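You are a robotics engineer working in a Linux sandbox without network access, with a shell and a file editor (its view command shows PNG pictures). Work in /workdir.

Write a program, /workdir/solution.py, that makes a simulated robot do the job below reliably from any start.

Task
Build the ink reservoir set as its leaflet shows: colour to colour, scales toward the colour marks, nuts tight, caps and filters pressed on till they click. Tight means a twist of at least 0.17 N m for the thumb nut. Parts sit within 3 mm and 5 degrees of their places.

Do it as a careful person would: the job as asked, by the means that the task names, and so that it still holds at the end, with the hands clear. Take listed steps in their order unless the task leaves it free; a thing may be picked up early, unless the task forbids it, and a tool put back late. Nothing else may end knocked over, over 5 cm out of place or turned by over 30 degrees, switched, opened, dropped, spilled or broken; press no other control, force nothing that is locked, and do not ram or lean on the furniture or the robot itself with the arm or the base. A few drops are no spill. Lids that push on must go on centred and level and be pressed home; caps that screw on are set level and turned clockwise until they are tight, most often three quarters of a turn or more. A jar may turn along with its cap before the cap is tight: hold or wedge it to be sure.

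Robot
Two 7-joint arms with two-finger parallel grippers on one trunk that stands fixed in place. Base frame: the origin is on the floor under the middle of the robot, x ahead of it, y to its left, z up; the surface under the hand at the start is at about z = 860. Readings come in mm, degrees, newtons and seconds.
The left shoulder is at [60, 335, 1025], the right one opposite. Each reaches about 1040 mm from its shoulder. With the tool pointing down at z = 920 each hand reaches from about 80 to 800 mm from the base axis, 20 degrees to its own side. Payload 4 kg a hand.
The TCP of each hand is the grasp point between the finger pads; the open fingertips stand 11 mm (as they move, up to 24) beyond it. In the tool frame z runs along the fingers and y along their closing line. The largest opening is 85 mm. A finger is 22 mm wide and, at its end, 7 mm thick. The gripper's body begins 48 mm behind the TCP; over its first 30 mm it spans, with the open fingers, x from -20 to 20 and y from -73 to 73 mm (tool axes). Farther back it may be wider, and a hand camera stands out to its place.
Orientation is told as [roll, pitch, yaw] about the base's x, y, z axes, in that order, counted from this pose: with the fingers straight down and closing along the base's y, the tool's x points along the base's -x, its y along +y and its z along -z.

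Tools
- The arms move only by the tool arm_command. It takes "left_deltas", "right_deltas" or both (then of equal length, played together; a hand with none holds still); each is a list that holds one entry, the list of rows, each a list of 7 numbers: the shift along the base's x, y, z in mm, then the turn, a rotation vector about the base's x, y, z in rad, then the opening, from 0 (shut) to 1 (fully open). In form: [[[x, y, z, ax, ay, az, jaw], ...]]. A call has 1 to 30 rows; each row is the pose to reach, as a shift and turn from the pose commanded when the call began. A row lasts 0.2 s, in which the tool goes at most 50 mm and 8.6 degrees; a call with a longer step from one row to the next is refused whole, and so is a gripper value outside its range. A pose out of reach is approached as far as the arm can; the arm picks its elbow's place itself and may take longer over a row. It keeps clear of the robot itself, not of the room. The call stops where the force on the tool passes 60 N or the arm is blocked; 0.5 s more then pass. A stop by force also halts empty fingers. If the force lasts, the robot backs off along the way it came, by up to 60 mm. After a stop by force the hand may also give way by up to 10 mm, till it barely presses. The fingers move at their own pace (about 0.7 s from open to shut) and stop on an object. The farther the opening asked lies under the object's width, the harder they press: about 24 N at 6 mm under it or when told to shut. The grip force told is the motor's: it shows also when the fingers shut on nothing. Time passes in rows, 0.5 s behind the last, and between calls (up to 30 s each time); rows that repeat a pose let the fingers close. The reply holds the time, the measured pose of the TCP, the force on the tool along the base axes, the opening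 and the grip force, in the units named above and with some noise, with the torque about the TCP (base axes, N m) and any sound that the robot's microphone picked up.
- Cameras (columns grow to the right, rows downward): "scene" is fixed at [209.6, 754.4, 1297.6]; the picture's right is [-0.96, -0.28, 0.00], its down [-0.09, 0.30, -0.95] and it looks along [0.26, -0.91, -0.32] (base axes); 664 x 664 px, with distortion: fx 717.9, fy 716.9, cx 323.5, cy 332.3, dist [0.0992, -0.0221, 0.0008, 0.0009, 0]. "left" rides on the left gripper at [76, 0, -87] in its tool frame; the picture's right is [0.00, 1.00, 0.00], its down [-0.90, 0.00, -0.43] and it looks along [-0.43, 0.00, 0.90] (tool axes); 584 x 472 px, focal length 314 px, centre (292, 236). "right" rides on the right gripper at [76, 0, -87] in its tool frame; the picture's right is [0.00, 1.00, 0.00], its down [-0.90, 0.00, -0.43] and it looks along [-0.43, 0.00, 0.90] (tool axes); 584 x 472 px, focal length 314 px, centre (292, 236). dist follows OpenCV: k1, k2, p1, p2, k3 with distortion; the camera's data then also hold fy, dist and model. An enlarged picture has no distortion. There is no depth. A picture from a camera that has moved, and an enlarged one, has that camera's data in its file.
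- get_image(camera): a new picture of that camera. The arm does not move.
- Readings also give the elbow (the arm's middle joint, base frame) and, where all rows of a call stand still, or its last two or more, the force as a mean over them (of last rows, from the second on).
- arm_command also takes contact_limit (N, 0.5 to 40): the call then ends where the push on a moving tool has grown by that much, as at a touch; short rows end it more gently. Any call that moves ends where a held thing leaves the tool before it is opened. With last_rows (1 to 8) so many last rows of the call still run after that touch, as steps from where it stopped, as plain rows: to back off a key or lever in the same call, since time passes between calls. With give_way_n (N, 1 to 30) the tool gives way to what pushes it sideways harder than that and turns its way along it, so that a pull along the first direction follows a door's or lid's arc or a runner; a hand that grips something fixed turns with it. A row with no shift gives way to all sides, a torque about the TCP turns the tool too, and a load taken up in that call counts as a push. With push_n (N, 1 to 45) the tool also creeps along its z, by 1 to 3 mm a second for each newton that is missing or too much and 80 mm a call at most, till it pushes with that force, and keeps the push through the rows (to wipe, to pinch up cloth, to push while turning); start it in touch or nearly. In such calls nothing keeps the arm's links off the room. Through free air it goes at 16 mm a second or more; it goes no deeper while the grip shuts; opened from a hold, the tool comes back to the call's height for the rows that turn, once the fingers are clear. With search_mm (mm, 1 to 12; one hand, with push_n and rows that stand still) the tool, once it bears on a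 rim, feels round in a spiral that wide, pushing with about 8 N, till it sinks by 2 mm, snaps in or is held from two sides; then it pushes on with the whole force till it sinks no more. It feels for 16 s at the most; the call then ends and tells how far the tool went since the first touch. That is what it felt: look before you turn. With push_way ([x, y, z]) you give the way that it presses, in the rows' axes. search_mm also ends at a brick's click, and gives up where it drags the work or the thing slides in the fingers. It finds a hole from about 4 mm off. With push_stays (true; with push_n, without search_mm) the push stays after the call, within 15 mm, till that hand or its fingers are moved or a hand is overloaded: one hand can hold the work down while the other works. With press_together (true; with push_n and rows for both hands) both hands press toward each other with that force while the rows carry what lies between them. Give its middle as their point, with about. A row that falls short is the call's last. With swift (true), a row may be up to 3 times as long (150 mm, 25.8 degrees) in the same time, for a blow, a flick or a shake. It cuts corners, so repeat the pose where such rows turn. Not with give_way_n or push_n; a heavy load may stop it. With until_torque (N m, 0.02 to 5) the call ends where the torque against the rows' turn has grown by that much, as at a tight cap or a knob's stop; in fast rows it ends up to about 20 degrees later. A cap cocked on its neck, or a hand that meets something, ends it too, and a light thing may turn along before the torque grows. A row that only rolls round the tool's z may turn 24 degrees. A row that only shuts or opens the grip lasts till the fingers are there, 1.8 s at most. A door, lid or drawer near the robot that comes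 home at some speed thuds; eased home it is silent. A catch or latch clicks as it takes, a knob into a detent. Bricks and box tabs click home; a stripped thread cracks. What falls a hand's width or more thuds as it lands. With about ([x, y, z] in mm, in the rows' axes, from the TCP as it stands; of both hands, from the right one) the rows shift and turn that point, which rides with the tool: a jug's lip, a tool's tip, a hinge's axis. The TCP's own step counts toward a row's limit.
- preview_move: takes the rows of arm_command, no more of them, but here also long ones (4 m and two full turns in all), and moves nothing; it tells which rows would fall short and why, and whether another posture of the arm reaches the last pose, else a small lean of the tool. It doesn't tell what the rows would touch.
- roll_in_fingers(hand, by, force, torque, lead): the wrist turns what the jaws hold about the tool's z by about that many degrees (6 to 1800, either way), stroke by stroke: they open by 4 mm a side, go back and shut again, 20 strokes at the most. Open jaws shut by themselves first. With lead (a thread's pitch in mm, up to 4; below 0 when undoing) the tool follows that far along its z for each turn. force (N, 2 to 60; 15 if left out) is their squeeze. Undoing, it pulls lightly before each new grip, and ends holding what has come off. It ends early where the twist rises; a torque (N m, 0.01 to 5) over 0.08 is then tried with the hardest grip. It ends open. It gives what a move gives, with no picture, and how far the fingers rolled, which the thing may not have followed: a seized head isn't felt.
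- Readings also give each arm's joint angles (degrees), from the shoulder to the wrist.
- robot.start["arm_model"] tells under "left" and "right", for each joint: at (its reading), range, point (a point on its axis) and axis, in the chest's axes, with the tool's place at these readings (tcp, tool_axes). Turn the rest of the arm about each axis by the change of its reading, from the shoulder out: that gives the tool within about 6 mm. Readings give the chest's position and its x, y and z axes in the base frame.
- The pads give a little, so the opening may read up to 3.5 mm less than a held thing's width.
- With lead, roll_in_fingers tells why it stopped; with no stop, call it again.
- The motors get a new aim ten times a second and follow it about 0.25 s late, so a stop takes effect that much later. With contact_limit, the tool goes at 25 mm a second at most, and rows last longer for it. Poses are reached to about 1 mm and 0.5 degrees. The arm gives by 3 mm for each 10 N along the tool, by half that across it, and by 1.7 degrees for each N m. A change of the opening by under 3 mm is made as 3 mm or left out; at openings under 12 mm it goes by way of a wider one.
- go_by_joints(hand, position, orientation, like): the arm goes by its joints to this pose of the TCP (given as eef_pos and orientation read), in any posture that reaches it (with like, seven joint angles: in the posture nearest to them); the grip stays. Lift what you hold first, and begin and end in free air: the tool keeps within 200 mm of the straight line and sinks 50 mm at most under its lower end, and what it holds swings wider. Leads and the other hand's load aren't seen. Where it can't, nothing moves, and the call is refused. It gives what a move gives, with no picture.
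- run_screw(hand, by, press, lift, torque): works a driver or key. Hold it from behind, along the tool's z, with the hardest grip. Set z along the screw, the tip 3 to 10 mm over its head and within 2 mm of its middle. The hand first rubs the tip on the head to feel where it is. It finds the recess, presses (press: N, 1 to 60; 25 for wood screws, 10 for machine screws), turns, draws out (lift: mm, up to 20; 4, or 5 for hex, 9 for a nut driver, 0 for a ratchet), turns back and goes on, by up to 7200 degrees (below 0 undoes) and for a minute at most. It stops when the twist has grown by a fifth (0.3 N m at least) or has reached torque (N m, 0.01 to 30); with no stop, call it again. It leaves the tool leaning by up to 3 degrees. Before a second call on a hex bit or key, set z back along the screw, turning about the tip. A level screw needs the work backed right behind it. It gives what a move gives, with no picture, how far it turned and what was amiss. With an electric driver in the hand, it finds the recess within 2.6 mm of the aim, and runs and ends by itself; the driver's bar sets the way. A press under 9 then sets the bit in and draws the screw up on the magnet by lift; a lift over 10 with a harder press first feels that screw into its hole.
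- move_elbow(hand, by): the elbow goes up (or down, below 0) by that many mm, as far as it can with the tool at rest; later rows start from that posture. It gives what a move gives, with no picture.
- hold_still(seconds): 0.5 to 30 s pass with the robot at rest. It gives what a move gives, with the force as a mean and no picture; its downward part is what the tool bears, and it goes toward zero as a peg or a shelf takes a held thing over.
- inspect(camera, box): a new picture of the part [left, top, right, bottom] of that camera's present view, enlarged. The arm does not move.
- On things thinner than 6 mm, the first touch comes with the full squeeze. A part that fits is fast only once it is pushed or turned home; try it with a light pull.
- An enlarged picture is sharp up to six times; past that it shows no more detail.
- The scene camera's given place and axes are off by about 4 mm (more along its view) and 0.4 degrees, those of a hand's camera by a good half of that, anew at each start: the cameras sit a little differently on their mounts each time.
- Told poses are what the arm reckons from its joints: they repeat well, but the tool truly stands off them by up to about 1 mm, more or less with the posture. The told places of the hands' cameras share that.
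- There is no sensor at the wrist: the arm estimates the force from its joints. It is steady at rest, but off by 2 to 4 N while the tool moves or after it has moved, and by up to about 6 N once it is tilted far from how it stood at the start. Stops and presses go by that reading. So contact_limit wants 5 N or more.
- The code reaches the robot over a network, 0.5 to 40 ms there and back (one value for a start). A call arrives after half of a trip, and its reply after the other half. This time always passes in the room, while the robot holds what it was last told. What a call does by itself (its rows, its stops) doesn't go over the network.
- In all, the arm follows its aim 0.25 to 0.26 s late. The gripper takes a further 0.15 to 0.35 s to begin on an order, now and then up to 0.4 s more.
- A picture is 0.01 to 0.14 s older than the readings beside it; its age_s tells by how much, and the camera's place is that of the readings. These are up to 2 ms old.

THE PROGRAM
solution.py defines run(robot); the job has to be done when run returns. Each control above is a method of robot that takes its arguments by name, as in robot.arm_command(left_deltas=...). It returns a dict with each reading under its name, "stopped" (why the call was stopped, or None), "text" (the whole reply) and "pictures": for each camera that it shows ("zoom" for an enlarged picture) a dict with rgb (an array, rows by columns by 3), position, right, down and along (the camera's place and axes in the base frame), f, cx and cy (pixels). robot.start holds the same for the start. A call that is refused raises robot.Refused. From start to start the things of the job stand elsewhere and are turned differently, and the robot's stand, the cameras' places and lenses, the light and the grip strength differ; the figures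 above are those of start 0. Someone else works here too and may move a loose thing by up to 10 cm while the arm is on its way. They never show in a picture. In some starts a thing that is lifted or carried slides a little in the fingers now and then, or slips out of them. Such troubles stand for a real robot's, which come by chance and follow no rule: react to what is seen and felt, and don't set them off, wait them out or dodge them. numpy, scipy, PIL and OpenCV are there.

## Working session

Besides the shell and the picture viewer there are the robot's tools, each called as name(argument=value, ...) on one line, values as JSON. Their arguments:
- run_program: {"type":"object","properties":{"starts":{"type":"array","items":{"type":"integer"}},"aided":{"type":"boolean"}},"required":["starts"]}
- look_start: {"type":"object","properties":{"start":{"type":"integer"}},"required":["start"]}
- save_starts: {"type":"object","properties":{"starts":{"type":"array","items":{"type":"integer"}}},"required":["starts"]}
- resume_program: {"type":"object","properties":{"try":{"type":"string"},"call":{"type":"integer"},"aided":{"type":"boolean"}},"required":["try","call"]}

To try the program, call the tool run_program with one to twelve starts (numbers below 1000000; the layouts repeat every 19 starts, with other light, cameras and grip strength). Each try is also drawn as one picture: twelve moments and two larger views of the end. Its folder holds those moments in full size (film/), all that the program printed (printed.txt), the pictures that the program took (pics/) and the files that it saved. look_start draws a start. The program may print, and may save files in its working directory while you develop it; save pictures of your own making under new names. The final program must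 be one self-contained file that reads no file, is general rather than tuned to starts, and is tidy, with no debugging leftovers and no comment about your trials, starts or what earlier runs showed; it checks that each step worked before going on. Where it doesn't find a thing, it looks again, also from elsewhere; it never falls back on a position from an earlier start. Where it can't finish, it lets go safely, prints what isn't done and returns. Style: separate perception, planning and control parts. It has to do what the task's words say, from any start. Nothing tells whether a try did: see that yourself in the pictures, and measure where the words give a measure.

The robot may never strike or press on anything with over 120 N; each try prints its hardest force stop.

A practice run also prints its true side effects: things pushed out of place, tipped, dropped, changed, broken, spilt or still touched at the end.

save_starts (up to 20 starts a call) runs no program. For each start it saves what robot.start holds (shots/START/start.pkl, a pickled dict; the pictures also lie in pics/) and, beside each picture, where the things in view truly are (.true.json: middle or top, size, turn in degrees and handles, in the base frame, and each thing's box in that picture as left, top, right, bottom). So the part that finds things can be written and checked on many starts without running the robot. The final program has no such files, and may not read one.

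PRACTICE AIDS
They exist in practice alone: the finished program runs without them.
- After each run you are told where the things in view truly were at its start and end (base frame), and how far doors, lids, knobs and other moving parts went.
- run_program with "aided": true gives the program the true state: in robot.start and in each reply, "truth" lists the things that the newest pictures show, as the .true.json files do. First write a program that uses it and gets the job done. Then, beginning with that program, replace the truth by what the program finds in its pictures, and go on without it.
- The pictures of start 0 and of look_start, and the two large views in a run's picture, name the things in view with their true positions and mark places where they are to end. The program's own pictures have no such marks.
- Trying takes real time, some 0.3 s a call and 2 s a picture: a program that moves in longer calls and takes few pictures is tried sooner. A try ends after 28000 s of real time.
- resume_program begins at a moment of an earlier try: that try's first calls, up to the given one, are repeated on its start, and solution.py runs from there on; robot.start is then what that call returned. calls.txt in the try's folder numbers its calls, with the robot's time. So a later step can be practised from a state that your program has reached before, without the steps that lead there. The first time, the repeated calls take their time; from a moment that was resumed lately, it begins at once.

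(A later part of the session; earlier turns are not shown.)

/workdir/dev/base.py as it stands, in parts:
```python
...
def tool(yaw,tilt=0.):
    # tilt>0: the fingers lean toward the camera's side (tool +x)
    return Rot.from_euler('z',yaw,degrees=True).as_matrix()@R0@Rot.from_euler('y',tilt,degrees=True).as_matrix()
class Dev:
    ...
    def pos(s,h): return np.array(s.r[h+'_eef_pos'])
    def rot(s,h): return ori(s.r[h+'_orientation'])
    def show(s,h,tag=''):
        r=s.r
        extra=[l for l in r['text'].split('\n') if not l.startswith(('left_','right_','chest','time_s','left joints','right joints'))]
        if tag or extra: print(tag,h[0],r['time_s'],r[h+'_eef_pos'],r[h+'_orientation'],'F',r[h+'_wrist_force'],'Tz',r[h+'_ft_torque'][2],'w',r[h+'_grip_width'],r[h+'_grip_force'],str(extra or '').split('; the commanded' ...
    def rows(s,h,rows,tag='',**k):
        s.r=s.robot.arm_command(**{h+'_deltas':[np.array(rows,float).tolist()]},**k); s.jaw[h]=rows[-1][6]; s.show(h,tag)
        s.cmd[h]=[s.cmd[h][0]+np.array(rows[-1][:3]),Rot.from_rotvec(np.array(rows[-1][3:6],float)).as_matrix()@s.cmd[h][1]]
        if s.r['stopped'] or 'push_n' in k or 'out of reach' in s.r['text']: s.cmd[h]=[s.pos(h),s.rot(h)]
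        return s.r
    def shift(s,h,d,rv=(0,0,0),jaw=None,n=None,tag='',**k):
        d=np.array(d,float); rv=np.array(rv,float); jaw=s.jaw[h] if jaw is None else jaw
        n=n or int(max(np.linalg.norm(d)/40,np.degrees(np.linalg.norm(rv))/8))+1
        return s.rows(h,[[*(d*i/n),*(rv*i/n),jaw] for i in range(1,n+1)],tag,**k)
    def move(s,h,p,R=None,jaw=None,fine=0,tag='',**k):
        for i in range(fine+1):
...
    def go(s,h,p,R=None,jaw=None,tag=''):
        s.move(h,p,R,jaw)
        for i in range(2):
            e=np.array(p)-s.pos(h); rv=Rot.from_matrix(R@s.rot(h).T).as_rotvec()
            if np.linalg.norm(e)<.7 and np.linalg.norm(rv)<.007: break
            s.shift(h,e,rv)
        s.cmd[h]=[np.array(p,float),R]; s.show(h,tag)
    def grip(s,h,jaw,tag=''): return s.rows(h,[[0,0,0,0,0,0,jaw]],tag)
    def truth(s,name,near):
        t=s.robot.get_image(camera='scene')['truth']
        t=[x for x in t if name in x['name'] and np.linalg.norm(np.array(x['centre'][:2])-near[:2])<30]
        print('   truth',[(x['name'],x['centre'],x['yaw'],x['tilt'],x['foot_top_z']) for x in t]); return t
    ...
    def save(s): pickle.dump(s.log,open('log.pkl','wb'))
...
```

View /tmp/a.png

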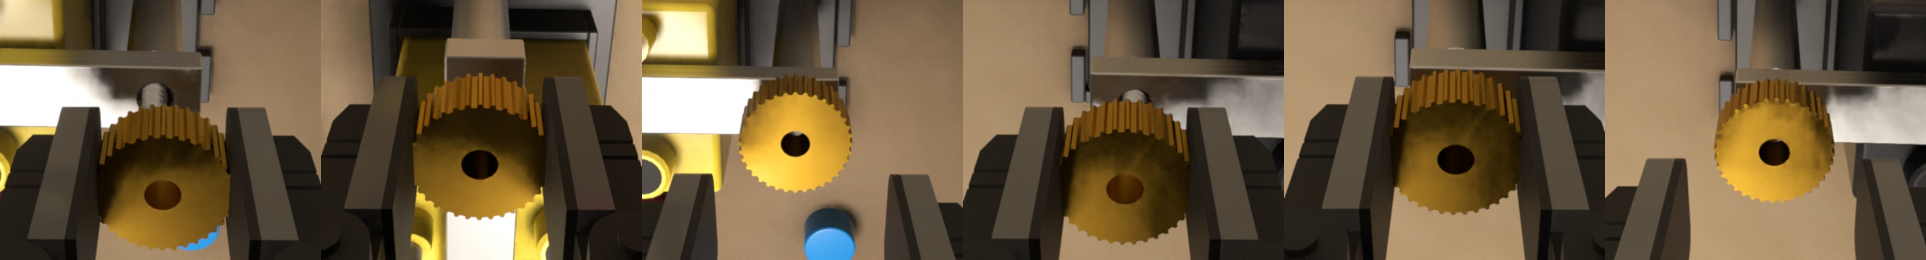

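```bash
cd /workdir; cat > dev/e6.py <<'E'
def run(robot):
    D=Dev(robot); h='right'; D.jaw[h]=32/85; R=tool(-179)
    def roll(**k):
        D.r=robot.roll_in_fingers(hand=h,**k); D.show(h,'roll'); D.cmd[h]=[D.pos(h),D.rot(h)]
    post=(608,66)
    D.go(h,[*post,1000],R)
    D.move(h,[*post,957+24.2+2],R,tag='at')
    roll(by=720,lead=1,force=15,torque=0.3); D.truth('nut',np.array(post))
    roll(by=1800,lead=1,force=15,torque=0.3); D.truth('nut',np.array(post))
    roll(by=180,lead=1,force=15,torque=0.3); D.truth('nut',np.array(post))
    D.jaw[h]=32/85
    D.shift(h,[0,0,25]); 
    post=(608,-166)
    D.go(h,[*post,1005],tool(-120))
    D.go(h,[*post,957+24.2+2],tool(-120),tag='at')
    for k in range(16):
        D.grip(h,0)
        r=D.rows(h,[[0,0,-i/15*.5,0,0,-np.radians(12)*i,0] for i in range(1,16)],'turn',until_torque=0.25)
        print(r['right_ft_torque'])
        if r['stopped']:
            D.rows(h,[[0,0,0,0,0,0,0]]*3,'rest')
            for j in range(5): D.rows(h,[[0,0,0,0,0,-np.radians(2)*i,0] for i in range(1,4)],'more'); D.truth('nut',np.array(post))
            break
        D.truth('nut',np.array(post))
        D.grip(h,32/85)
        D.rows(h,[[0,0,0,0,0,np.radians(20)*i,32/85] for i in range(1,10)])
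    D.grip(h,32/85);D.shift(h,[0,0,40]); 
    D.save()
E
cat dev/base.py dev/e6.py > solution.py
```

```text
(no output)
```

resume_program(try="011_start0", call=206, aided=true)

```text
start 0: the program ran to its end; ended at 429 s after 32 calls; force stops 0; side effects: none; picture: runs/012_start0/film.png
truly, at the start (base frame, mm): port seal middle [402.0, 18.0, 865.0], turned -92.0 degrees; black reservoir middle [633.0, 133.0, 910.0], turned 165.0 degrees; port seal middle [411.0, -75.0, 868.0], turned -106.0 degrees; blue reservoir middle [459.0, 139.0, 910.0], turned 26.0 degrees; port seal middle [532.0, -47.0, 871.0], turned -104.0 degrees; pink reservoir middle [616.0, 215.0, 910.0], turned -88.0 degrees; port seal middle [505.0, -266.0, 871.0], turned -104.0 degrees; yellow reservoir middle [536.0, 199.0, 910.0], turned 31.0 degrees; strap bar middle [461.0, -50.0, 878.0], turned -90.0 degrees; thumb nut middle [690.0, -313.0, 867.0], turned -104.0 degrees; thumb nut middle [688.0, -263.0, 867.0], turned -62.0 degrees; black filler cap middle [637.0, -291.0, 873.0], turned 162.0 degrees; blue filler cap middle [508.0, -181.0, 873.0], turned -35.0 degrees; pink filler cap middle [572.0, -299.0, 873.0], turned 170.0 degrees; yellow filler cap middle [442.0, -320.0, 873.0], turned -103.0 degrees; black vent filter middle [411.0, -182.0, 870.0], turned -23.0 degrees
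truly, at the end (base frame, mm): black reservoir middle [604.0, 25.0, 915.0], turned -90.0 degrees; blue reservoir middle [604.0, -25.0, 915.0], turned -90.0 degrees; pink reservoir middle [603.0, -75.0, 915.0], turned -90.0 degrees; yellow reservoir middle [604.0, -125.0, 915.0], turned -90.0 degrees; strap bar middle [607.0, -50.0, 947.0], turned -90.0 degrees; thumb nut middle [608.0, 67.0, 959.0], turned -44.0 degrees; thumb nut middle [703.0, -263.0, 867.0], turned -93.0 degrees; black filler cap middle [637.0, -291.0, 873.0], turned 162.0 degrees; blue filler cap middle [508.0, -181.0, 873.0], turned -35.0 degrees; pink filler cap middle [572.0, -299.0, 873.0], turned 170.0 degrees; yellow filler cap middle [442.0, -320.0, 873.0], turned -103.0 degrees; black vent filter middle [411.0, -182.0, 870.0], turned -23.0 degrees; blue vent filter middle [686.0, -157.0, 870.0], turned -63.0 degrees; pink vent filter middle [520.0, -105.0, 876.0], turned -138.0 degrees; yellow vent filter middle [620.0, -237.0, 876.0], turned -51.0 degrees; reservoir holder middle [604.0, -49.0, 915.0], turned -90.0 degrees
at r 265.1 [607.9, 65.9, 983.7] [0.4, 0.1, -179.1] F [1.0, -0.5, -0.1] Tz -0.31 w 31.9 0.1 
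roll r 324.5 [607.6, 66.1, 982.2] [0.7, -0.4, -179.6] F [0.6, -1.7, 0.7] Tz 0.02 w 36.0 0.1 ['fingers rolled: 720.0', 'strokes: 6']
   truth [('thumb nut', [608.0, 66.0, 962.0], -104.0, 0, [955.0, 969.0])]
roll r 387.0 [608.2, 66.6, 980.1] [0.1, 1.4, 60.5] F [-0.9, 0.2, -0.8] Tz -0.05 w 36.0 0.1 ['fingers rolled: 840.0', 'strokes: 6']
   truth [('thumb nut', [608.0, 67.0, 960.0], 136.0, 0, [953.0, 967.0])]
roll r 406.1 [608.4, 67.5, 979.5] [0.1, 1.4, 60.4] F [0.5, -0.5, 0.1] Tz -0.14 w 36.0 0.0 ['fingers rolled: 180.0', 'strokes: 2']
   truth [('thumb nut', [608.0, 67.0, 959.0], -44.0, 0, [952.0, 966.0])]
 r 407.6 [607.2, 66.2, 987.4] [0.0, 1.4, 60.4] F [0.2, -1.0, 0.3] Tz -0.13 w 31.9 0.0 ['right hand out of reach, approached as far as the arm can: row 1 (row 1: joint 4 at its end (1 is at the shoulder); short by 17.0 mm and 0.0 degrees)']
at r 416.6 [608.6, -166.3, 983.4] [0.1, -0.1, -120.2] F [0.4, -0.5, -1.2] Tz -0.15 w 31.9 0.0 
turn r 420.1 [607.7, -165.7, 983.3] [0.1, 0.2, -176.6] F [1.0, 0.1, -0.2] Tz -0.1 w 5.6 22.3 ['stopped in row 6 (right hand): the torque grew by the amount asked
[0.16, -0.09, -0.1]
rest r 421.2 [607.7, -165.7, 983.3] [0.0, 0.1, -176.5] F [1.0, 0.1, -0.2] Tz -0.1 w 5.6 22.4 
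more r 422.4 [607.8, -165.7, 983.3] [-0.1, 0.1, 177.6] F [1.1, -1.1, -0.7] Tz -0.03 w 5.6 22.7 
   truth []
more r 423.6 [607.8, -165.7, 983.3] [-0.2, 0.1, 171.6] F [1.9, -2.4, 0.0] Tz -0.05 w 5.6 22.3 
   truth []
more r 424.8 [607.9, -165.8, 983.3] [-0.2, 0.1, 165.6] F [0.9, -2.6, -0.1] Tz -0.09 w 5.3 22.8 
   truth []
more r 425.9 [607.9, -165.7, 983.3] [0.0, 0.2, 159.7] F [0.5, 0.0, 1.3] Tz -0.07 w 5.6 22.6 
   truth []
more r 427.1 [608.0, -165.7, 983.3] [0.0, 0.2, 153.5] F [0.2, -1.4, -1.4] Tz -0.02 w 5.6 22.5 
   truth []
```

```bash
cd /workdir; cut -c1-420 runs/012*/printed.txt | head -24; tail -2 runs/012*/calls.txt
```

```text
at r 265.1 [607.9, 65.9, 983.7] [0.4, 0.1, -179.1] F [1.0, -0.5, -0.1] Tz -0.31 w 31.9 0.1 
roll r 324.5 [607.6, 66.1, 982.2] [0.7, -0.4, -179.6] F [0.6, -1.7, 0.7] Tz 0.02 w 36.0 0.1 ['fingers rolled: 720.0', 'strokes: 6']
   truth [('thumb nut', [608.0, 66.0, 962.0], -104.0, 0, [955.0, 969.0])]
roll r 387.0 [608.2, 66.6, 980.1] [0.1, 1.4, 60.5] F [-0.9, 0.2, -0.8] Tz -0.05 w 36.0 0.1 ['fingers rolled: 840.0', 'strokes: 6']
   truth [('thumb nut', [608.0, 67.0, 960.0], 136.0, 0, [953.0, 967.0])]
roll r 406.1 [608.4, 67.5, 979.5] [0.1, 1.4, 60.4] F [0.5, -0.5, 0.1] Tz -0.14 w 36.0 0.0 ['fingers rolled: 180.0', 'strokes: 2']
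   truth [('thumb nut', [608.0, 67.0, 959.0], -44.0, 0, [952.0, 966.0])]
 r 407.6 [607.2, 66.2, 987.4] [0.0, 1.4, 60.4] F [0.2, -1.0, 0.3] Tz -0.13 w 31.9 0.0 ['right hand out of reach, approached as far as the arm can: row 1 (row 1: joint 4 at its end (1 is at the shoulder); short by 17.0 mm and 0.0 degrees)']
at r 416.6 [608.6, -166.3, 983.4] [0.1, -0.1, -120.2] F [0.4, -0.5, -1.2] Tz -0.15 w 31.9 0.0 
turn r 420.1 [607.7, -165.7, 983.3] [0.1, 0.2, -176.6] F [1.0, 0.1, -0.2] Tz -0.1 w 5.6 22.3 ['stopped in row 6 (right hand): the torque grew by the amount asked
[0.16, -0.09, -0.1]
rest r 421.2 [607.7, -165.7, 983.3] [0.0, 0.1, -176.5] F [1.0, 0.1, -0.2] Tz -0.1 w 5.6 22.4 
more r 422.4 [607.8, -165.7, 983.3] [-0.1, 0.1, 177.6] F [1.1, -1.1, -0.7] Tz -0.03 w 5.6 22.7 
   truth []
more r 423.6 [607.8, -165.7, 983.3] [-0.2, 0.1, 171.6] F [1.9, -2.4, 0.0] Tz -0.05 w 5.6 22.3 
   truth []
more r 424.8 [607.9, -165.8, 983.3] [-0.2, 0.1, 165.6] F [0.9, -2.6, -0.1] Tz -0.09 w 5.3 22.8 
   truth []
more r 425.9 [607.9, -165.7, 983.3] [0.0, 0.2, 159.7] F [0.5, 0.0, 1.3] Tz -0.07 w 5.6 22.6 
   truth []
more r 427.1 [608.0, -165.7, 983.3] [0.0, 0.2, 153.5] F [0.2, -1.4, -1.4] Tz -0.02 w 5.6 22.5 
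   truth []
237 428.3 s arm_command
238 429.3 s arm_command
```

```bash
cd /workdir; ls; ls dev runs; cat dev/base.py; cat dev/e6.py
```

```text
dev
pics
runs
shots
solution.py
start0
dev:
ba.py
base.py
e1.py
e2.py
e3.py
e4.py
e5.py
e6.py
logsheet.py
sheet.py

runs:
002_start0
003_start0
004_start0
005_start0
006_start0
007_start0
008_start0
009_start0
010_start0
011_start0
012_start0
import numpy as np, cv2, pickle
from scipy.spatial.transform import Rotation as Rot
R0=np.diag([-1.,1,-1])
def ori(rpy): return Rot.from_euler('xyz',rpy,degrees=True).as_matrix()@R0
def tool(yaw,tilt=0.):
    # tilt>0: the fingers lean toward the camera's side (tool +x)
    return Rot.from_euler('z',yaw,degrees=True).as_matrix()@R0@Rot.from_euler('y',tilt,degrees=True).as_matrix()
class Dev:
    def __init__(s,robot):
        s.robot=robot; s.r=robot.start; s.jaw={'left':1.,'right':1.}; s.log=[]
        s.cmd={h:[s.pos(h),s.rot(h)] for h in s.jaw}
    def pos(s,h): return np.array(s.r[h+'_eef_pos'])
    def rot(s,h): return ori(s.r[h+'_orientation'])
    def show(s,h,tag=''):
        r=s.r
        extra=[l for l in r['text'].split('\n') if not l.startswith(('left_','right_','chest','time_s','left joints','right joints'))]
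        if tag or extra: print(tag,h[0],r['time_s'],r[h+'_eef_pos'],r[h+'_orientation'],'F',r[h+'_wrist_force'],'Tz',r[h+'_ft_torque'][2],'w',r[h+'_grip_width'],r[h+'_grip_force'],str(extra or '').split('; the commanded')[0].replace('the force on the tool changed by as much as was asked','contact'))
    def rows(s,h,rows,tag='',**k):
        s.r=s.robot.arm_command(**{h+'_deltas':[np.array(rows,float).tolist()]},**k); s.jaw[h]=rows[-1][6]; s.show(h,tag)
        s.cmd[h]=[s.cmd[h][0]+np.array(rows[-1][:3]),Rot.from_rotvec(np.array(rows[-1][3:6],float)).as_matrix()@s.cmd[h][1]]
        if s.r['stopped'] or 'push_n' in k or 'out of reach' in s.r['text']: s.cmd[h]=[s.pos(h),s.rot(h)]
        return s.r
    def shift(s,h,d,rv=(0,0,0),jaw=None,n=None,tag='',**k):
        d=np.array(d,float); rv=np.array(rv,float); jaw=s.jaw[h] if jaw is None else jaw
        n=n or int(max(np.linalg.norm(d)/40,np.degrees(np.linalg.norm(rv))/8))+1
        return s.rows(h,[[*(d*i/n),*(rv*i/n),jaw] for i in range(1,n+1)],tag,**k)
    def move(s,h,p,R=None,jaw=None,fine=0,tag='',**k):
        for i in range(fine+1):
            rv=Rot.from_matrix(R@s.cmd[h][1].T).as_rotvec() if R is not None else np.zeros(3)
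            s.shift(h,np.array(p)-s.cmd[h][0],rv,jaw,tag=tag,**k)
    def go(s,h,p,R=None,jaw=None,tag=''):
        s.move(h,p,R,jaw)
        for i in range(2):
            e=np.array(p)-s.pos(h); rv=Rot.from_matrix(R@s.rot(h).T).as_rotvec()
            if np.linalg.norm(e)<.7 and np.linalg.norm(rv)<.007: break
            s.shift(h,e,rv)
        s.cmd[h]=[np.array(p,float),R]; s.show(h,tag)
    def grip(s,h,jaw,tag=''): return s.rows(h,[[0,0,0,0,0,0,jaw]],tag)
    def truth(s,name,near):
        t=s.robot.get_image(camera='scene')['truth']
        t=[x for x in t if name in x['name'] and np.linalg.norm(np.array(x['centre'][:2])-near[:2])<30]
        print('   truth',[(x['name'],x['centre'],x['yaw'],x['tilt'],x['foot_top_z']) for x in t]); return t
    def zoom(s,cam,X,half=60):
        if cam=='scene':
            u=proj(s.robot.start['pictures']['scene'],X); return s.pic(cam,[u[0]-half,u[1]-half,u[0]+half,u[1]+half])
        R=s.rot(cam); A=R@np.array([[0,1,0],[-.903,0,-.43],[-.43,0,.903]]).T
        u=proj(dict(position=s.pos(cam)+R@[76,0,-87],right=A[:,0],down=A[:,1],along=A[:,2],f=314.1,cx=292,cy=236),X)
        hw=np.array([half*584/472,half]); u=np.clip(u,hw,[584,472]-hw)
        return s.pic(cam,[*(u-hw),*(u+hw)])
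    def pic(s,cam,box=None):
        r=s.robot.get_image(camera=cam) if box is None else s.robot.inspect(camera=cam,box=[int(round(b)) for b in box])
        p=list(r['pictures'].values())[0]
        s.log.append(dict(cam=cam,box=box,pic=p,r={k:v for k,v in s.r.items() if k!='pictures'}))
        s.last=p
        return p
    def save(s): pickle.dump(s.log,open('log.pkl','wb'))
def proj(p,X):
    d=np.asarray(X,float)-p['position']; z=d@p['along']
    return np.stack([p['cx']+p['f']*(d@p['right'])/z,p['cy']+p['f']*(d@p['down'])/z],-1)
def run(robot):
    D=Dev(robot); h='right'; D.jaw[h]=32/85; R=tool(-179)
    def roll(**k):
        D.r=robot.roll_in_fingers(hand=h,**k); D.show(h,'roll'); D.cmd[h]=[D.pos(h),D.rot(h)]
    post=(608,66)
    D.go(h,[*post,1000],R)
    D.move(h,[*post,957+24.2+2],R,tag='at')
    roll(by=720,lead=1,force=15,torque=0.3); D.truth('nut',np.array(post))
    roll(by=1800,lead=1,force=15,torque=0.3); D.truth('nut',np.array(post))
    roll(by=180,lead=1,force=15,torque=0.3); D.truth('nut',np.array(post))
    D.jaw[h]=32/85
    D.shift(h,[0,0,25]); 
    post=(608,-166)
    D.go(h,[*post,1005],tool(-120))
    D.go(h,[*post,957+24.2+2],tool(-120),tag='at')
    for k in range(16):
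        D.grip(h,0)
        r=D.rows(h,[[0,0,-i/15*.5,0,0,-np.radians(12)*i,0] for i in range(1,16)],'turn',until_torque=0.25)
        print(r['right_ft_torque'])
        if r['stopped']:
            D.rows(h,[[0,0,0,0,0,0,0]]*3,'rest')
            for j in range(5): D.rows(h,[[0,0,0,0,0,-np.radians(2)*i,0] for i in range(1,4)],'more'); D.truth('nut',np.array(post))
            break
        D.truth('nut',np.array(post))
        D.grip(h,32/85)
        D.rows(h,[[0,0,0,0,0,np.radians(20)*i,32/85] for i in range(1,10)])
    D.grip(h,32/85);D.shift(h,[0,0,40]); 
    D.save()
```

```bash
cd /workdir; cat dev/e5.py; cat dev/sheet.py dev/logsheet.py; cat shots/0/pics/*left*.true.json | head -c 3000; ls shots/0 shots/0/pics
```

```text
def run(robot):
    D=Dev(robot); h='right'; D.jaw[h]=0; R=tool(-90)
    D.shift(h,[0,0,0],n=3,push_n=10,search_mm=3,push_way=[0,0,-1])
    D.grip(h,24/85); D.shift(h,[0,0,50]); D.go(h,[603.5,-50,1030],R)
    def roll(**k):
        D.r=robot.roll_in_fingers(hand=h,**k); D.show(h,'roll'); D.cmd[h]=[D.pos(h),D.rot(h)]
    for nut,post in (((688,-263),(607,-168.5)),((690,-313),(608,67.5))):
        R=tool(-179)
        D.go(h,[nut[0]-20,nut[1],1000],R,jaw=32/85)
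        D.go(h,[*nut,920],R)
        D.move(h,[*nut,860+24.2+3],R) if 0 else D.move(h,[nut[0]+2,nut[1],860+24.2+3],R,tag='at')
        D.grip(h,0,'grip')
        D.move(h,[nut[0]-20,nut[1],1000],R)
        D.move(h,[post[0]+2,post[1],1000],R)
        D.go(h,[post[0]+2,post[1],996],R,tag='hover');D.zoom(h,[*post,965])
        D.shift(h,[0,0,-15],n=10,contact_limit=5,tag='touch')
        D.truth('nut',np.array(post))
        if post[1]<0:
            for k in range(3):
                D.rows(h,[[0,0,0,0,0,-np.radians(6)*i,0] for i in range(1,6)],'turn',push_n=4)
                D.truth('nut',np.array(post))
            D.zoom(h,[*post,965])
        else:
            D.shift(h,[0,0,0],n=3,push_n=6,search_mm=2,tag='search')
            D.truth('nut',np.array(post))
            D.zoom(h,[*post,965])
        D.grip(h,32/85); D.shift(h,[0,0,30]); D.go(h,[*post,1020],R);  D.zoom(h,[*post,965])
        D.truth('nut',np.array(post))
    D.save()
import sys,cv2,numpy as np
def sheet(paths,out,cols=3,scale=1.0):
    ims=[cv2.imread(p) if isinstance(p,str) else p for p in paths]
    ims=[cv2.resize(i,None,fx=scale,fy=scale,interpolation=cv2.INTER_AREA if scale<1 else cv2.INTER_CUBIC) for i in ims]
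    h=max(i.shape[0] for i in ims); w=max(i.shape[1] for i in ims)
    rows=(len(ims)+cols-1)//cols
    S=np.zeros((rows*h,cols*w,3),np.uint8)
    for k,i in enumerate(ims):
        S[(k//cols)*h:(k//cols)*h+i.shape[0],(k%cols)*w:(k%cols)*w+i.shape[1]]=i
    cv2.imwrite(out,S)
if __name__=='__main__':
    sheet(sys.argv[4:],sys.argv[1],int(sys.argv[2]),float(sys.argv[3]))
import sys,pickle,glob; sys.path.insert(0,'dev')
from sheet import sheet
d=sorted(glob.glob('runs/*'))[-1]
print(d); print(open(d+'/printed.txt').read())
L=pickle.load(open(d+'/log.pkl','rb'))
if L: sheet([e['pic']['rgb'][:,:,::-1] for e in L],'/tmp/a.png',int(sys.argv[1]),float(sys.argv[2]))
{"time_s": 0.0, "things": [{"name": "port seal", "centre": [402.0, 18.0, 865.0], "size": [18.0, 17.0, 10.0], "yaw": -92.0, "tilt": 0, "foot_top_z": [860.0, 870.0], "box": [152, 125, 173, 144]}, {"name": "black reservoir", "centre": [633.0, 133.0, 910.0], "size": [40.0, 56.0, 88.0], "yaw": 165.0, "tilt": 0, "foot_top_z": [866.0, 954.0], "box": [247, 295, 300, 365]}, {"name": "port seal", "centre": [411.0, -75.0, 868.0], "size": [18.0, 17.0, 10.0], "yaw": -106.0, "tilt": 20, "foot_top_z": [859.0, 876.0], "box": [64, 134, 88, 153]}, {"name": "blue reservoir", "centre": [459.0, 139.0, 910.0], "size": [40.0, 56.0, 88.0], "yaw": 26.0, "tilt": 0, "foot_top_z": [866.0, 954.0], "box": [239, 162, 310, 237]}, {"name": "port seal", "centre": [532.0, -47.0, 871.0], "size": [18.0, 17.0, 10.0], "yaw": -104.0, "tilt": 0, "foot_top_z": [866.0, 876.0], "box": [117, 237, 136, 254]}, {"name": "pink reservoir", "centre": [616.0, 215.0, 910.0], "size": [40.0, 56.0, 88.0], "yaw": -88.0, "tilt": 0, "foot_top_z": [866.0, 954.0], "box": [322, 288, 363, 364]}, {"name": "port seal", "centre": [505.0, -266.0, 871.0], "size": [18.0, 17.0, 10.0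], "yaw": -104.0, "tilt": 0, "foot_top_z": [866.0, 876.0]}, {"name": "yellow reservoir", "centre": [536.0, 199.0, 910.0], "size": [40.0, 56.0, 88.0], "yaw": 31.0, "tilt": 0, "foot_top_z": [866.0, 954.0], "box": [301, 226, 366, 303]}, {"name": "strap bar", "centre": [461.0, -50.0, 878.0], "size": [252.0, 16.0, 8.0], "yaw": -90.0, "tilt": 0, "foot_top_z": [874.0, 882.0], "box": [0, 183, 222, 200]}, {"name": "thumb nut", "centre": [690.0, -313.0, 867.0], "size": [24.0, 24.0, 14.0], "yaw": -104.0, "tilt": 0, "foot_top_z": [860.0, 874.0]}, {"name": "thumb nut", "centre": [688.0, -263.0, 867.0], "size": [24.0, 24.0, 14.0], "yaw": -62.0, "tilt": 0, "foot_top_z": [860.0, 874.0], "box": [0, 338, 14, 350]}, {"name": "black filler cap", "centre": [637.0, -291.0, 873.0], "size": [21.0, 21.0, 14.0], "yaw": 162.0, "tilt": 0, "foot_top_z": [866.0, 880.0]}, {"name": "blue filler cap", "centre": [508.0, -181.0, 873.0], "size": [21.0, 21.0, 14.0], "yaw": -35.0, "tilt": 0, "foot_top_z": [866.0, 880.0], "box": [0, 218, 22, 239]}, {"name": "pink filler cap", "centre": [572.0, -299.0, 873.0], "size": [21.0, 21.0, 14.0], "yaw": 170.0, "tilt": 0, "foot_top_z": [866.0, 880.0]}, {"name": "yellow filler cap", "centre": [442.0, -320.0, 873.0], "size": [21.0, 21.0, 14.0], "yaw": -103.0, "tilt": 0, "foot_top_z": [866.0, 880.0]}, {"name": "black vent filter", "centre": [411.0, -182.0, 870.0], "size": [18.0, 18.0, 20.0], "yaw": -23.0, "tilt": 0, "foot_top_z": [860.0, 880.0]}]}shots/0:
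pics
start.pkl

shots/0/pics:
000_left.json
000_left.png
000_left.true.json
000_right.json
000_right.png
000_right.true.json
000_scene.json
000_scene.png
000_scene.true.json
```

View /workdir/shots/0/pics/000_scene.png

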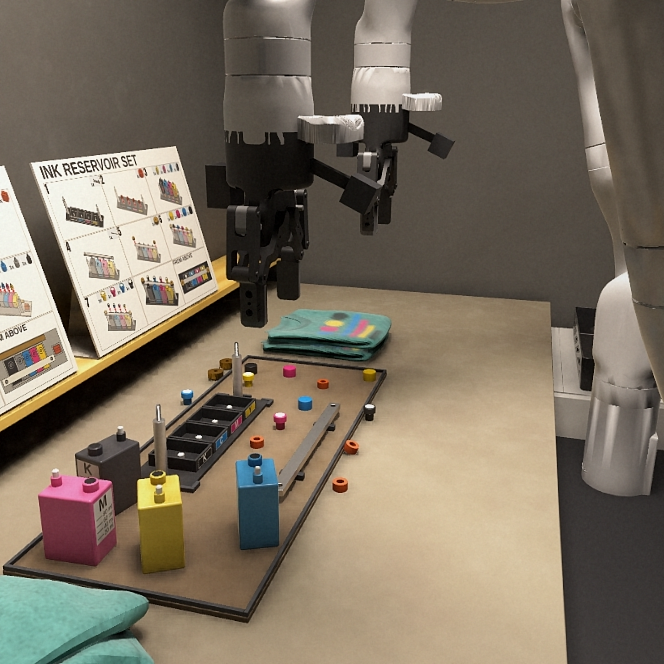

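```bash
cd /workdir; python3 dev/sheet.py /tmp/a.png 2 1.0 shots/0/pics/000_left.png shots/0/pics/000_right.png; python3 -c "
import pickle
s=pickle.load(open('shots/0/start.pkl','rb'))
print(s.keys())
import pprint; pprint.pprint(s['arm_model'],width=200)
print(s['text'])
print({k:v for k,v in s['pictures']['left'].items() if k!='rgb'})
"
```

```text
dict_keys(['stopped', 'text', 'time_s', 'left_eef_pos', 'left_orientation', 'left_wrist_force', 'left_ft_torque', 'left_grip_width', 'left_grip_force', 'left_joint angles', 'left_elbow', 'right_eef_pos', 'right_orientation', 'right_wrist_force', 'right_ft_torque', 'right_grip_width', 'right_grip_force', 'right_joint angles', 'right_elbow', 'chest position', 'chest axes', 'pictures', 'arm_model'])
{'left': {'at': [-0.05, 16.51, -35.3, 75.55, 9.4, 90.81, 145.99],
          'axis': [[0.0, 0.0, -1.0], [-0.0009, 1.0, 0.0], [0.2841, 0.0002, 0.9588], [0.5534, 0.8166, -0.1642], [0.8291, -0.5589, 0.0147], [0.559, 0.8292, -0.001], [0.0, -0.0012, -1.0]],
          'point': [[60.0, 330.0, -128.4], [60.0, 335.4, 0.0], [119.8, 341.8, 201.7], [176.0, 336.6, 404.5], [345.3, 214.9, 408.6], [433.0, 155.6, 410.1], [432.9, 155.3, 242.7]],
          'range': [[-175.0, 175.0], [-126.0, 126.0], [-175.0, 175.0], [2.0, 145.0], [-175.0, 175.0], [-117.0, 117.0], [-175.0, 175.0]],
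          'slides': [False, False, False, False, False, False, False],
          'tcp': [432.9, 155.1, 100.6],
          'tool_axes': [[-1.0, -0.0004, 0.0], [-0.0004, 1.0, -0.0012], [0.0, -0.0012, -1.0]]},
 'right': {'at': [-22.11, 14.79, -56.23, 78.03, 12.3, 93.51, 147.49],
           'axis': [[0.0, 0.0, 1.0], [0.3764, 0.9265, 0.0], [-0.2364, 0.0961, -0.9669], [-0.5355, 0.8175, 0.2121], [-0.8422, -0.5356, -0.0618], [-0.5366, 0.8438, -0.0004], [-0.0008, 0.0, 1.0]],
           'point': [[60.0, -330.0, -128.4], [58.0, -335.0, 0.0], [105.3, -361.1, 203.4], [151.6, -376.1, 408.2], [323.8, -259.2, 422.4], [412.9, -202.4, 429.0], [412.9, -202.2, 261.5]],
           'range': [[-175.0, 175.0], [-126.0, 126.0], [-175.0, 175.0], [2.0, 145.0], [-175.0, 175.0], [-117.0, 117.0], [-175.0, 175.0]],
           'slides': [False, False, False, False, False, False, False],
           'tcp': [413.0, -202.2, 119.5],
           'tool_axes': [[-1.0, 0.0009, -0.0008], [0.0009, 1.0, 0.0], [0.0008, 0.0, -1.0]]}}
time_s: 0.0
left_eef_pos: [433.0, 155.2, 1125.4]
left_orientation: [-0.1, 0.0, 0.0]
left_wrist_force: [0.0, 0.0, 0.0]
left_ft_torque: [0.0, 0.0, 0.0]
left_grip_width: 85.2
left_grip_force: 0.1
left_joint angles: [0.0, 16.5, -35.3, 75.6, 9.4, 90.8, 146.0]
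left_elbow: [176.0, 337.1, 1429.0]
right_eef_pos: [413.2, -202.0, 1144.3]
right_orientation: [0.0, 0.0, 0.0]
right_wrist_force: [0.0, 0.0, 0.0]
right_ft_torque: [0.0, 0.0, 0.0]
right_grip_width: 85.2
right_grip_force: 0.1
right_joint angles: [-22.1, 14.8, -56.2, 78.0, 12.3, 93.5, 147.5]
right_elbow: [152.0, -376.0, 1432.8]
chest position: [0.1, 0.1, 1024.9]
chest axes: [[1.0, 0.0004, 0.0], [-0.0004, 1.0, 0.0], [0.0, 0.0, 1.0]]
{'position': array([ 356.7,  156.1, 1212.4]), 'right': array([-0.001 ,  1.    , -0.0028]), 'down': array([0.9026, 0.0021, 0.4304]), 'along': array([ 0.4304, -0.0021, -0.9026]), 'f': 314.1, 'cx': 292.0, 'cy': 236.0, 'age_s': 0.131}
```

View /tmp/a.png

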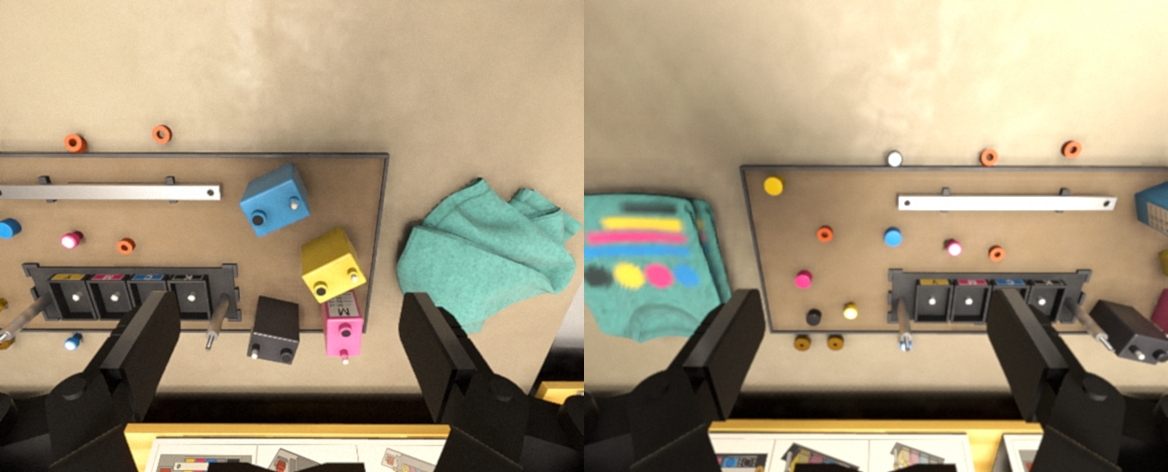

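```bash
cd /workdir; cat runs/012_start0/printed.txt | head -40; cat runs/012_start0/calls.txt | sed -n 225,245p | cut -c1-200; cat dev/e4.py; python3 - <<'E'
import json,glob
seen={}
for f in glob.glob('shots/0/pics/*.true.json'):
    for t in json.load(open(f))['things']: seen[(t['name'],tuple(t['centre']))]=t
for k,t in seen.items(): print(k,t['yaw'],t['tilt'],t['size'])
E
```

```text
at r 265.1 [607.9, 65.9, 983.7] [0.4, 0.1, -179.1] F [1.0, -0.5, -0.1] Tz -0.31 w 31.9 0.1 
roll r 324.5 [607.6, 66.1, 982.2] [0.7, -0.4, -179.6] F [0.6, -1.7, 0.7] Tz 0.02 w 36.0 0.1 ['fingers rolled: 720.0', 'strokes: 6']
   truth [('thumb nut', [608.0, 66.0, 962.0], -104.0, 0, [955.0, 969.0])]
roll r 387.0 [608.2, 66.6, 980.1] [0.1, 1.4, 60.5] F [-0.9, 0.2, -0.8] Tz -0.05 w 36.0 0.1 ['fingers rolled: 840.0', 'strokes: 6']
   truth [('thumb nut', [608.0, 67.0, 960.0], 136.0, 0, [953.0, 967.0])]
roll r 406.1 [608.4, 67.5, 979.5] [0.1, 1.4, 60.4] F [0.5, -0.5, 0.1] Tz -0.14 w 36.0 0.0 ['fingers rolled: 180.0', 'strokes: 2']
   truth [('thumb nut', [608.0, 67.0, 959.0], -44.0, 0, [952.0, 966.0])]
 r 407.6 [607.2, 66.2, 987.4] [0.0, 1.4, 60.4] F [0.2, -1.0, 0.3] Tz -0.13 w 31.9 0.0 ['right hand out of reach, approached as far as the arm can: row 1 (row 1: joint 4 at its end (1 is at the shoulder); short by 17.0 mm and 0.0 degrees)']
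at r 416.6 [608.6, -166.3, 983.4] [0.1, -0.1, -120.2] F [0.4, -0.5, -1.2] Tz -0.15 w 31.9 0.0 
turn r 420.1 [607.7, -165.7, 983.3] [0.1, 0.2, -176.6] F [1.0, 0.1, -0.2] Tz -0.1 w 5.6 22.3 ['stopped in row 6 (right hand): the torque grew by the amount asked
[0.16, -0.09, -0.1]
rest r 421.2 [607.7, -165.7, 983.3] [0.0, 0.1, -176.5] F [1.0, 0.1, -0.2] Tz -0.1 w 5.6 22.4 
more r 422.4 [607.8, -165.7, 983.3] [-0.1, 0.1, 177.6] F [1.1, -1.1, -0.7] Tz -0.03 w 5.6 22.7 
   truth []
more r 423.6 [607.8, -165.7, 983.3] [-0.2, 0.1, 171.6] F [1.9, -2.4, 0.0] Tz -0.05 w 5.6 22.3 
   truth []
more r 424.8 [607.9, -165.8, 983.3] [-0.2, 0.1, 165.6] F [0.9, -2.6, -0.1] Tz -0.09 w 5.3 22.8 
   truth []
more r 425.9 [607.9, -165.7, 983.3] [0.0, 0.2, 159.7] F [0.5, 0.0, 1.3] Tz -0.07 w 5.6 22.6 
   truth []
more r 427.1 [608.0, -165.7, 983.3] [0.0, 0.2, 153.5] F [0.2, -1.4, -1.4] Tz -0.02 w 5.6 22.5 
   truth []
225 420.1 s arm_command
226 421.2 s arm_command
227 422.4 s arm_command
228 422.4 s get_image
229 423.6 s arm_command
230 423.6 s get_image
231 424.8 s arm_command
232 424.8 s get_image
233 425.9 s arm_command
234 426.0 s get_image
235 427.1 s arm_command
236 427.2 s get_image
237 428.3 s arm_command
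238 429.3 s arm_command
def turn(D,h,p,y0,y1,t0,t1,jaw=None):
    n=int(abs(y1-y0)//120)+1; p0=D.cmd[h][0].copy()
    for k in range(1,n+1): D.move(h,p0+(np.array(p)-p0)*k/n,tool(y0+(y1-y0)*k/n,t0+(t1-t0)*k/n),jaw)
def run(robot):
    D=Dev(robot); h='right'
    D.move('left',[350,400,1150],tool(0))
    D.move(h,[500,-150,1050],tool(-90)); cy=-90
    for (x,y,z),yaw,tilt,by,w in [((532,-47,871),-90,0,-75,0),((505,-266,871),-90,0,-125,0),((402,18,865),-180,0,-25,0),((411,-75,868),-180,20,25,0)]:
        R=tool(yaw,tilt); c=np.array([x,y,z]); P=c-R[:,2]*(24.3+2-5)
        D.go(h,[P[0],P[1],1000],R,jaw=28/85)
        t=[t for t in D.robot.get_image(camera=h)['truth'] if 'seal' in t['name']]; t=min(t,key=lambda t:np.linalg.norm(t['centre']-c)); print(t['centre'])
        c=np.array(t['centre']); P=c-R[:,2]*(24.3+2-5)
        D.go(h,[P[0],P[1],930],R)
        D.move(h,P,R,tag='at')
        D.grip(h,w/85,'grip')
        D.move(h,[x,y,1000],R)
        R=tool(-90)
        D.move(h,[603.5,by,1000],R)
        D.go(h,[603.5,by,912],R)
        D.shift(h,[0,0,-16],n=10,contact_limit=12,tag='touch')
        if D.pos(h)[2]>901: D.shift(h,[0,0,0],n=3,push_n=12,search_mm=3,tag='search')
        D.grip(h,24/85)
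        D.shift(h,[0,0,40])
        D.go(h,[603.5,by,1000],R)
        D.truth('seal',np.array([603,by]))
    D.move(h,[400,-350,1100],R)
    h='left'; cy=0; ct=0
    for name,(x,y),ps,by,tilt in [('blue',(459,139),26,-25,10),('yellow',(536,199),31,-125,20),('pink',(616,215),-88,-75,15),('black',(633,133),165,25,0)]:
        yaw=(ps+180)%360
        if yaw>300: yaw-=360
        R=tool(yaw,tilt); P=np.array([x,y,936-18.])-R[:,2]*8
        turn(D,h,[P[0],P[1],1040],cy,yaw,ct,tilt,jaw=72/85)
        D.go(h,P+[0,0,40],R)
        D.go(h,P,R,tag='at')
        D.grip(h,0,'grip')
        D.move(h,P+[0,0,110],R)
        R=tool(90,tilt); Q=np.array([603.5,by,941-18.])-R[:,2]*8
        turn(D,h,[520,by,1045],yaw,90,tilt,tilt); cy=90; ct=tilt
        D.move(h,Q+[0,0,100],R)
        D.go(h,Q+[0,0,22],R,tag='hover')
        D.shift(h,[0,0,-26],n=15,contact_limit=8,tag='touch')
        if D.pos(h)[2]>Q[2]+3: D.shift(h,[0,0,0],n=3,push_n=10,search_mm=3,push_way=[0,0,-1],tag='search')
        D.grip(h,68/85,'open')
        D.shift(h,[0,0,50])
        D.go(h,Q+[0,0,90],R)
        D.truth(name+' res',np.array([603,by]))
    D.move(h,[350,400,1150],tool(90))
    D.zoom('scene',[603,-50,920],100)
    h='right'; R=tool(-90)
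    D.go(h,[461,-50,950],R,jaw=30/85)
    D.pic(h)
    D.go(h,[461,-50,874+24.3-2],R,tag='at')
    D.grip(h,0,'grip')
    D.move(h,[461,-50,1010],R)
    D.go(h,[603.5,-50,993],R,tag='hover')
    D.zoom('scene',[603,-50,920],100)
    D.pic(h)
    D.shift(h,[0,0,-33],n=15,contact_limit=6,tag='touch')
    D.zoom('scene',[603,-50,920],100)
    D.truth('bar',np.array([603,-50]))
    D.save()
('port seal', (402.0, 18.0, 865.0)) -92.0 0 [18.0, 17.0, 10.0]
('black reservoir', (633.0, 133.0, 910.0)) 165.0 0 [40.0, 56.0, 88.0]
('port seal', (411.0, -75.0, 868.0)) -106.0 20 [18.0, 17.0, 10.0]
('blue reservoir', (459.0, 139.0, 910.0)) 26.0 0 [40.0, 56.0, 88.0]
('port seal', (532.0, -47.0, 871.0)) -104.0 0 [18.0, 17.0, 10.0]
('pink reservoir', (616.0, 215.0, 910.0)) -88.0 0 [40.0, 56.0, 88.0]
('port seal', (505.0, -266.0, 871.0)) -104.0 0 [18.0, 17.0, 10.0]
('yellow reservoir', (536.0, 199.0, 910.0)) 31.0 0 [40.0, 56.0, 88.0]
('strap bar', (461.0, -50.0, 878.0)) -90.0 0 [252.0, 16.0, 8.0]
('thumb nut', (690.0, -313.0, 867.0)) -104.0 0 [24.0, 24.0, 14.0]
('thumb nut', (688.0, -263.0, 867.0)) -62.0 0 [24.0, 24.0, 14.0]
('black filler cap', (637.0, -291.0, 873.0)) 162.0 0 [21.0, 21.0, 14.0]
('blue filler cap', (508.0, -181.0, 873.0)) -35.0 0 [21.0, 21.0, 14.0]
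('pink filler cap', (572.0, -299.0, 873.0)) 170.0 0 [21.0, 21.0, 14.0]
('yellow filler cap', (442.0, -320.0, 873.0)) -103.0 0 [21.0, 21.0, 14.0]
('black vent filter', (411.0, -182.0, 870.0)) -23.0 0 [18.0, 18.0, 20.0]
```

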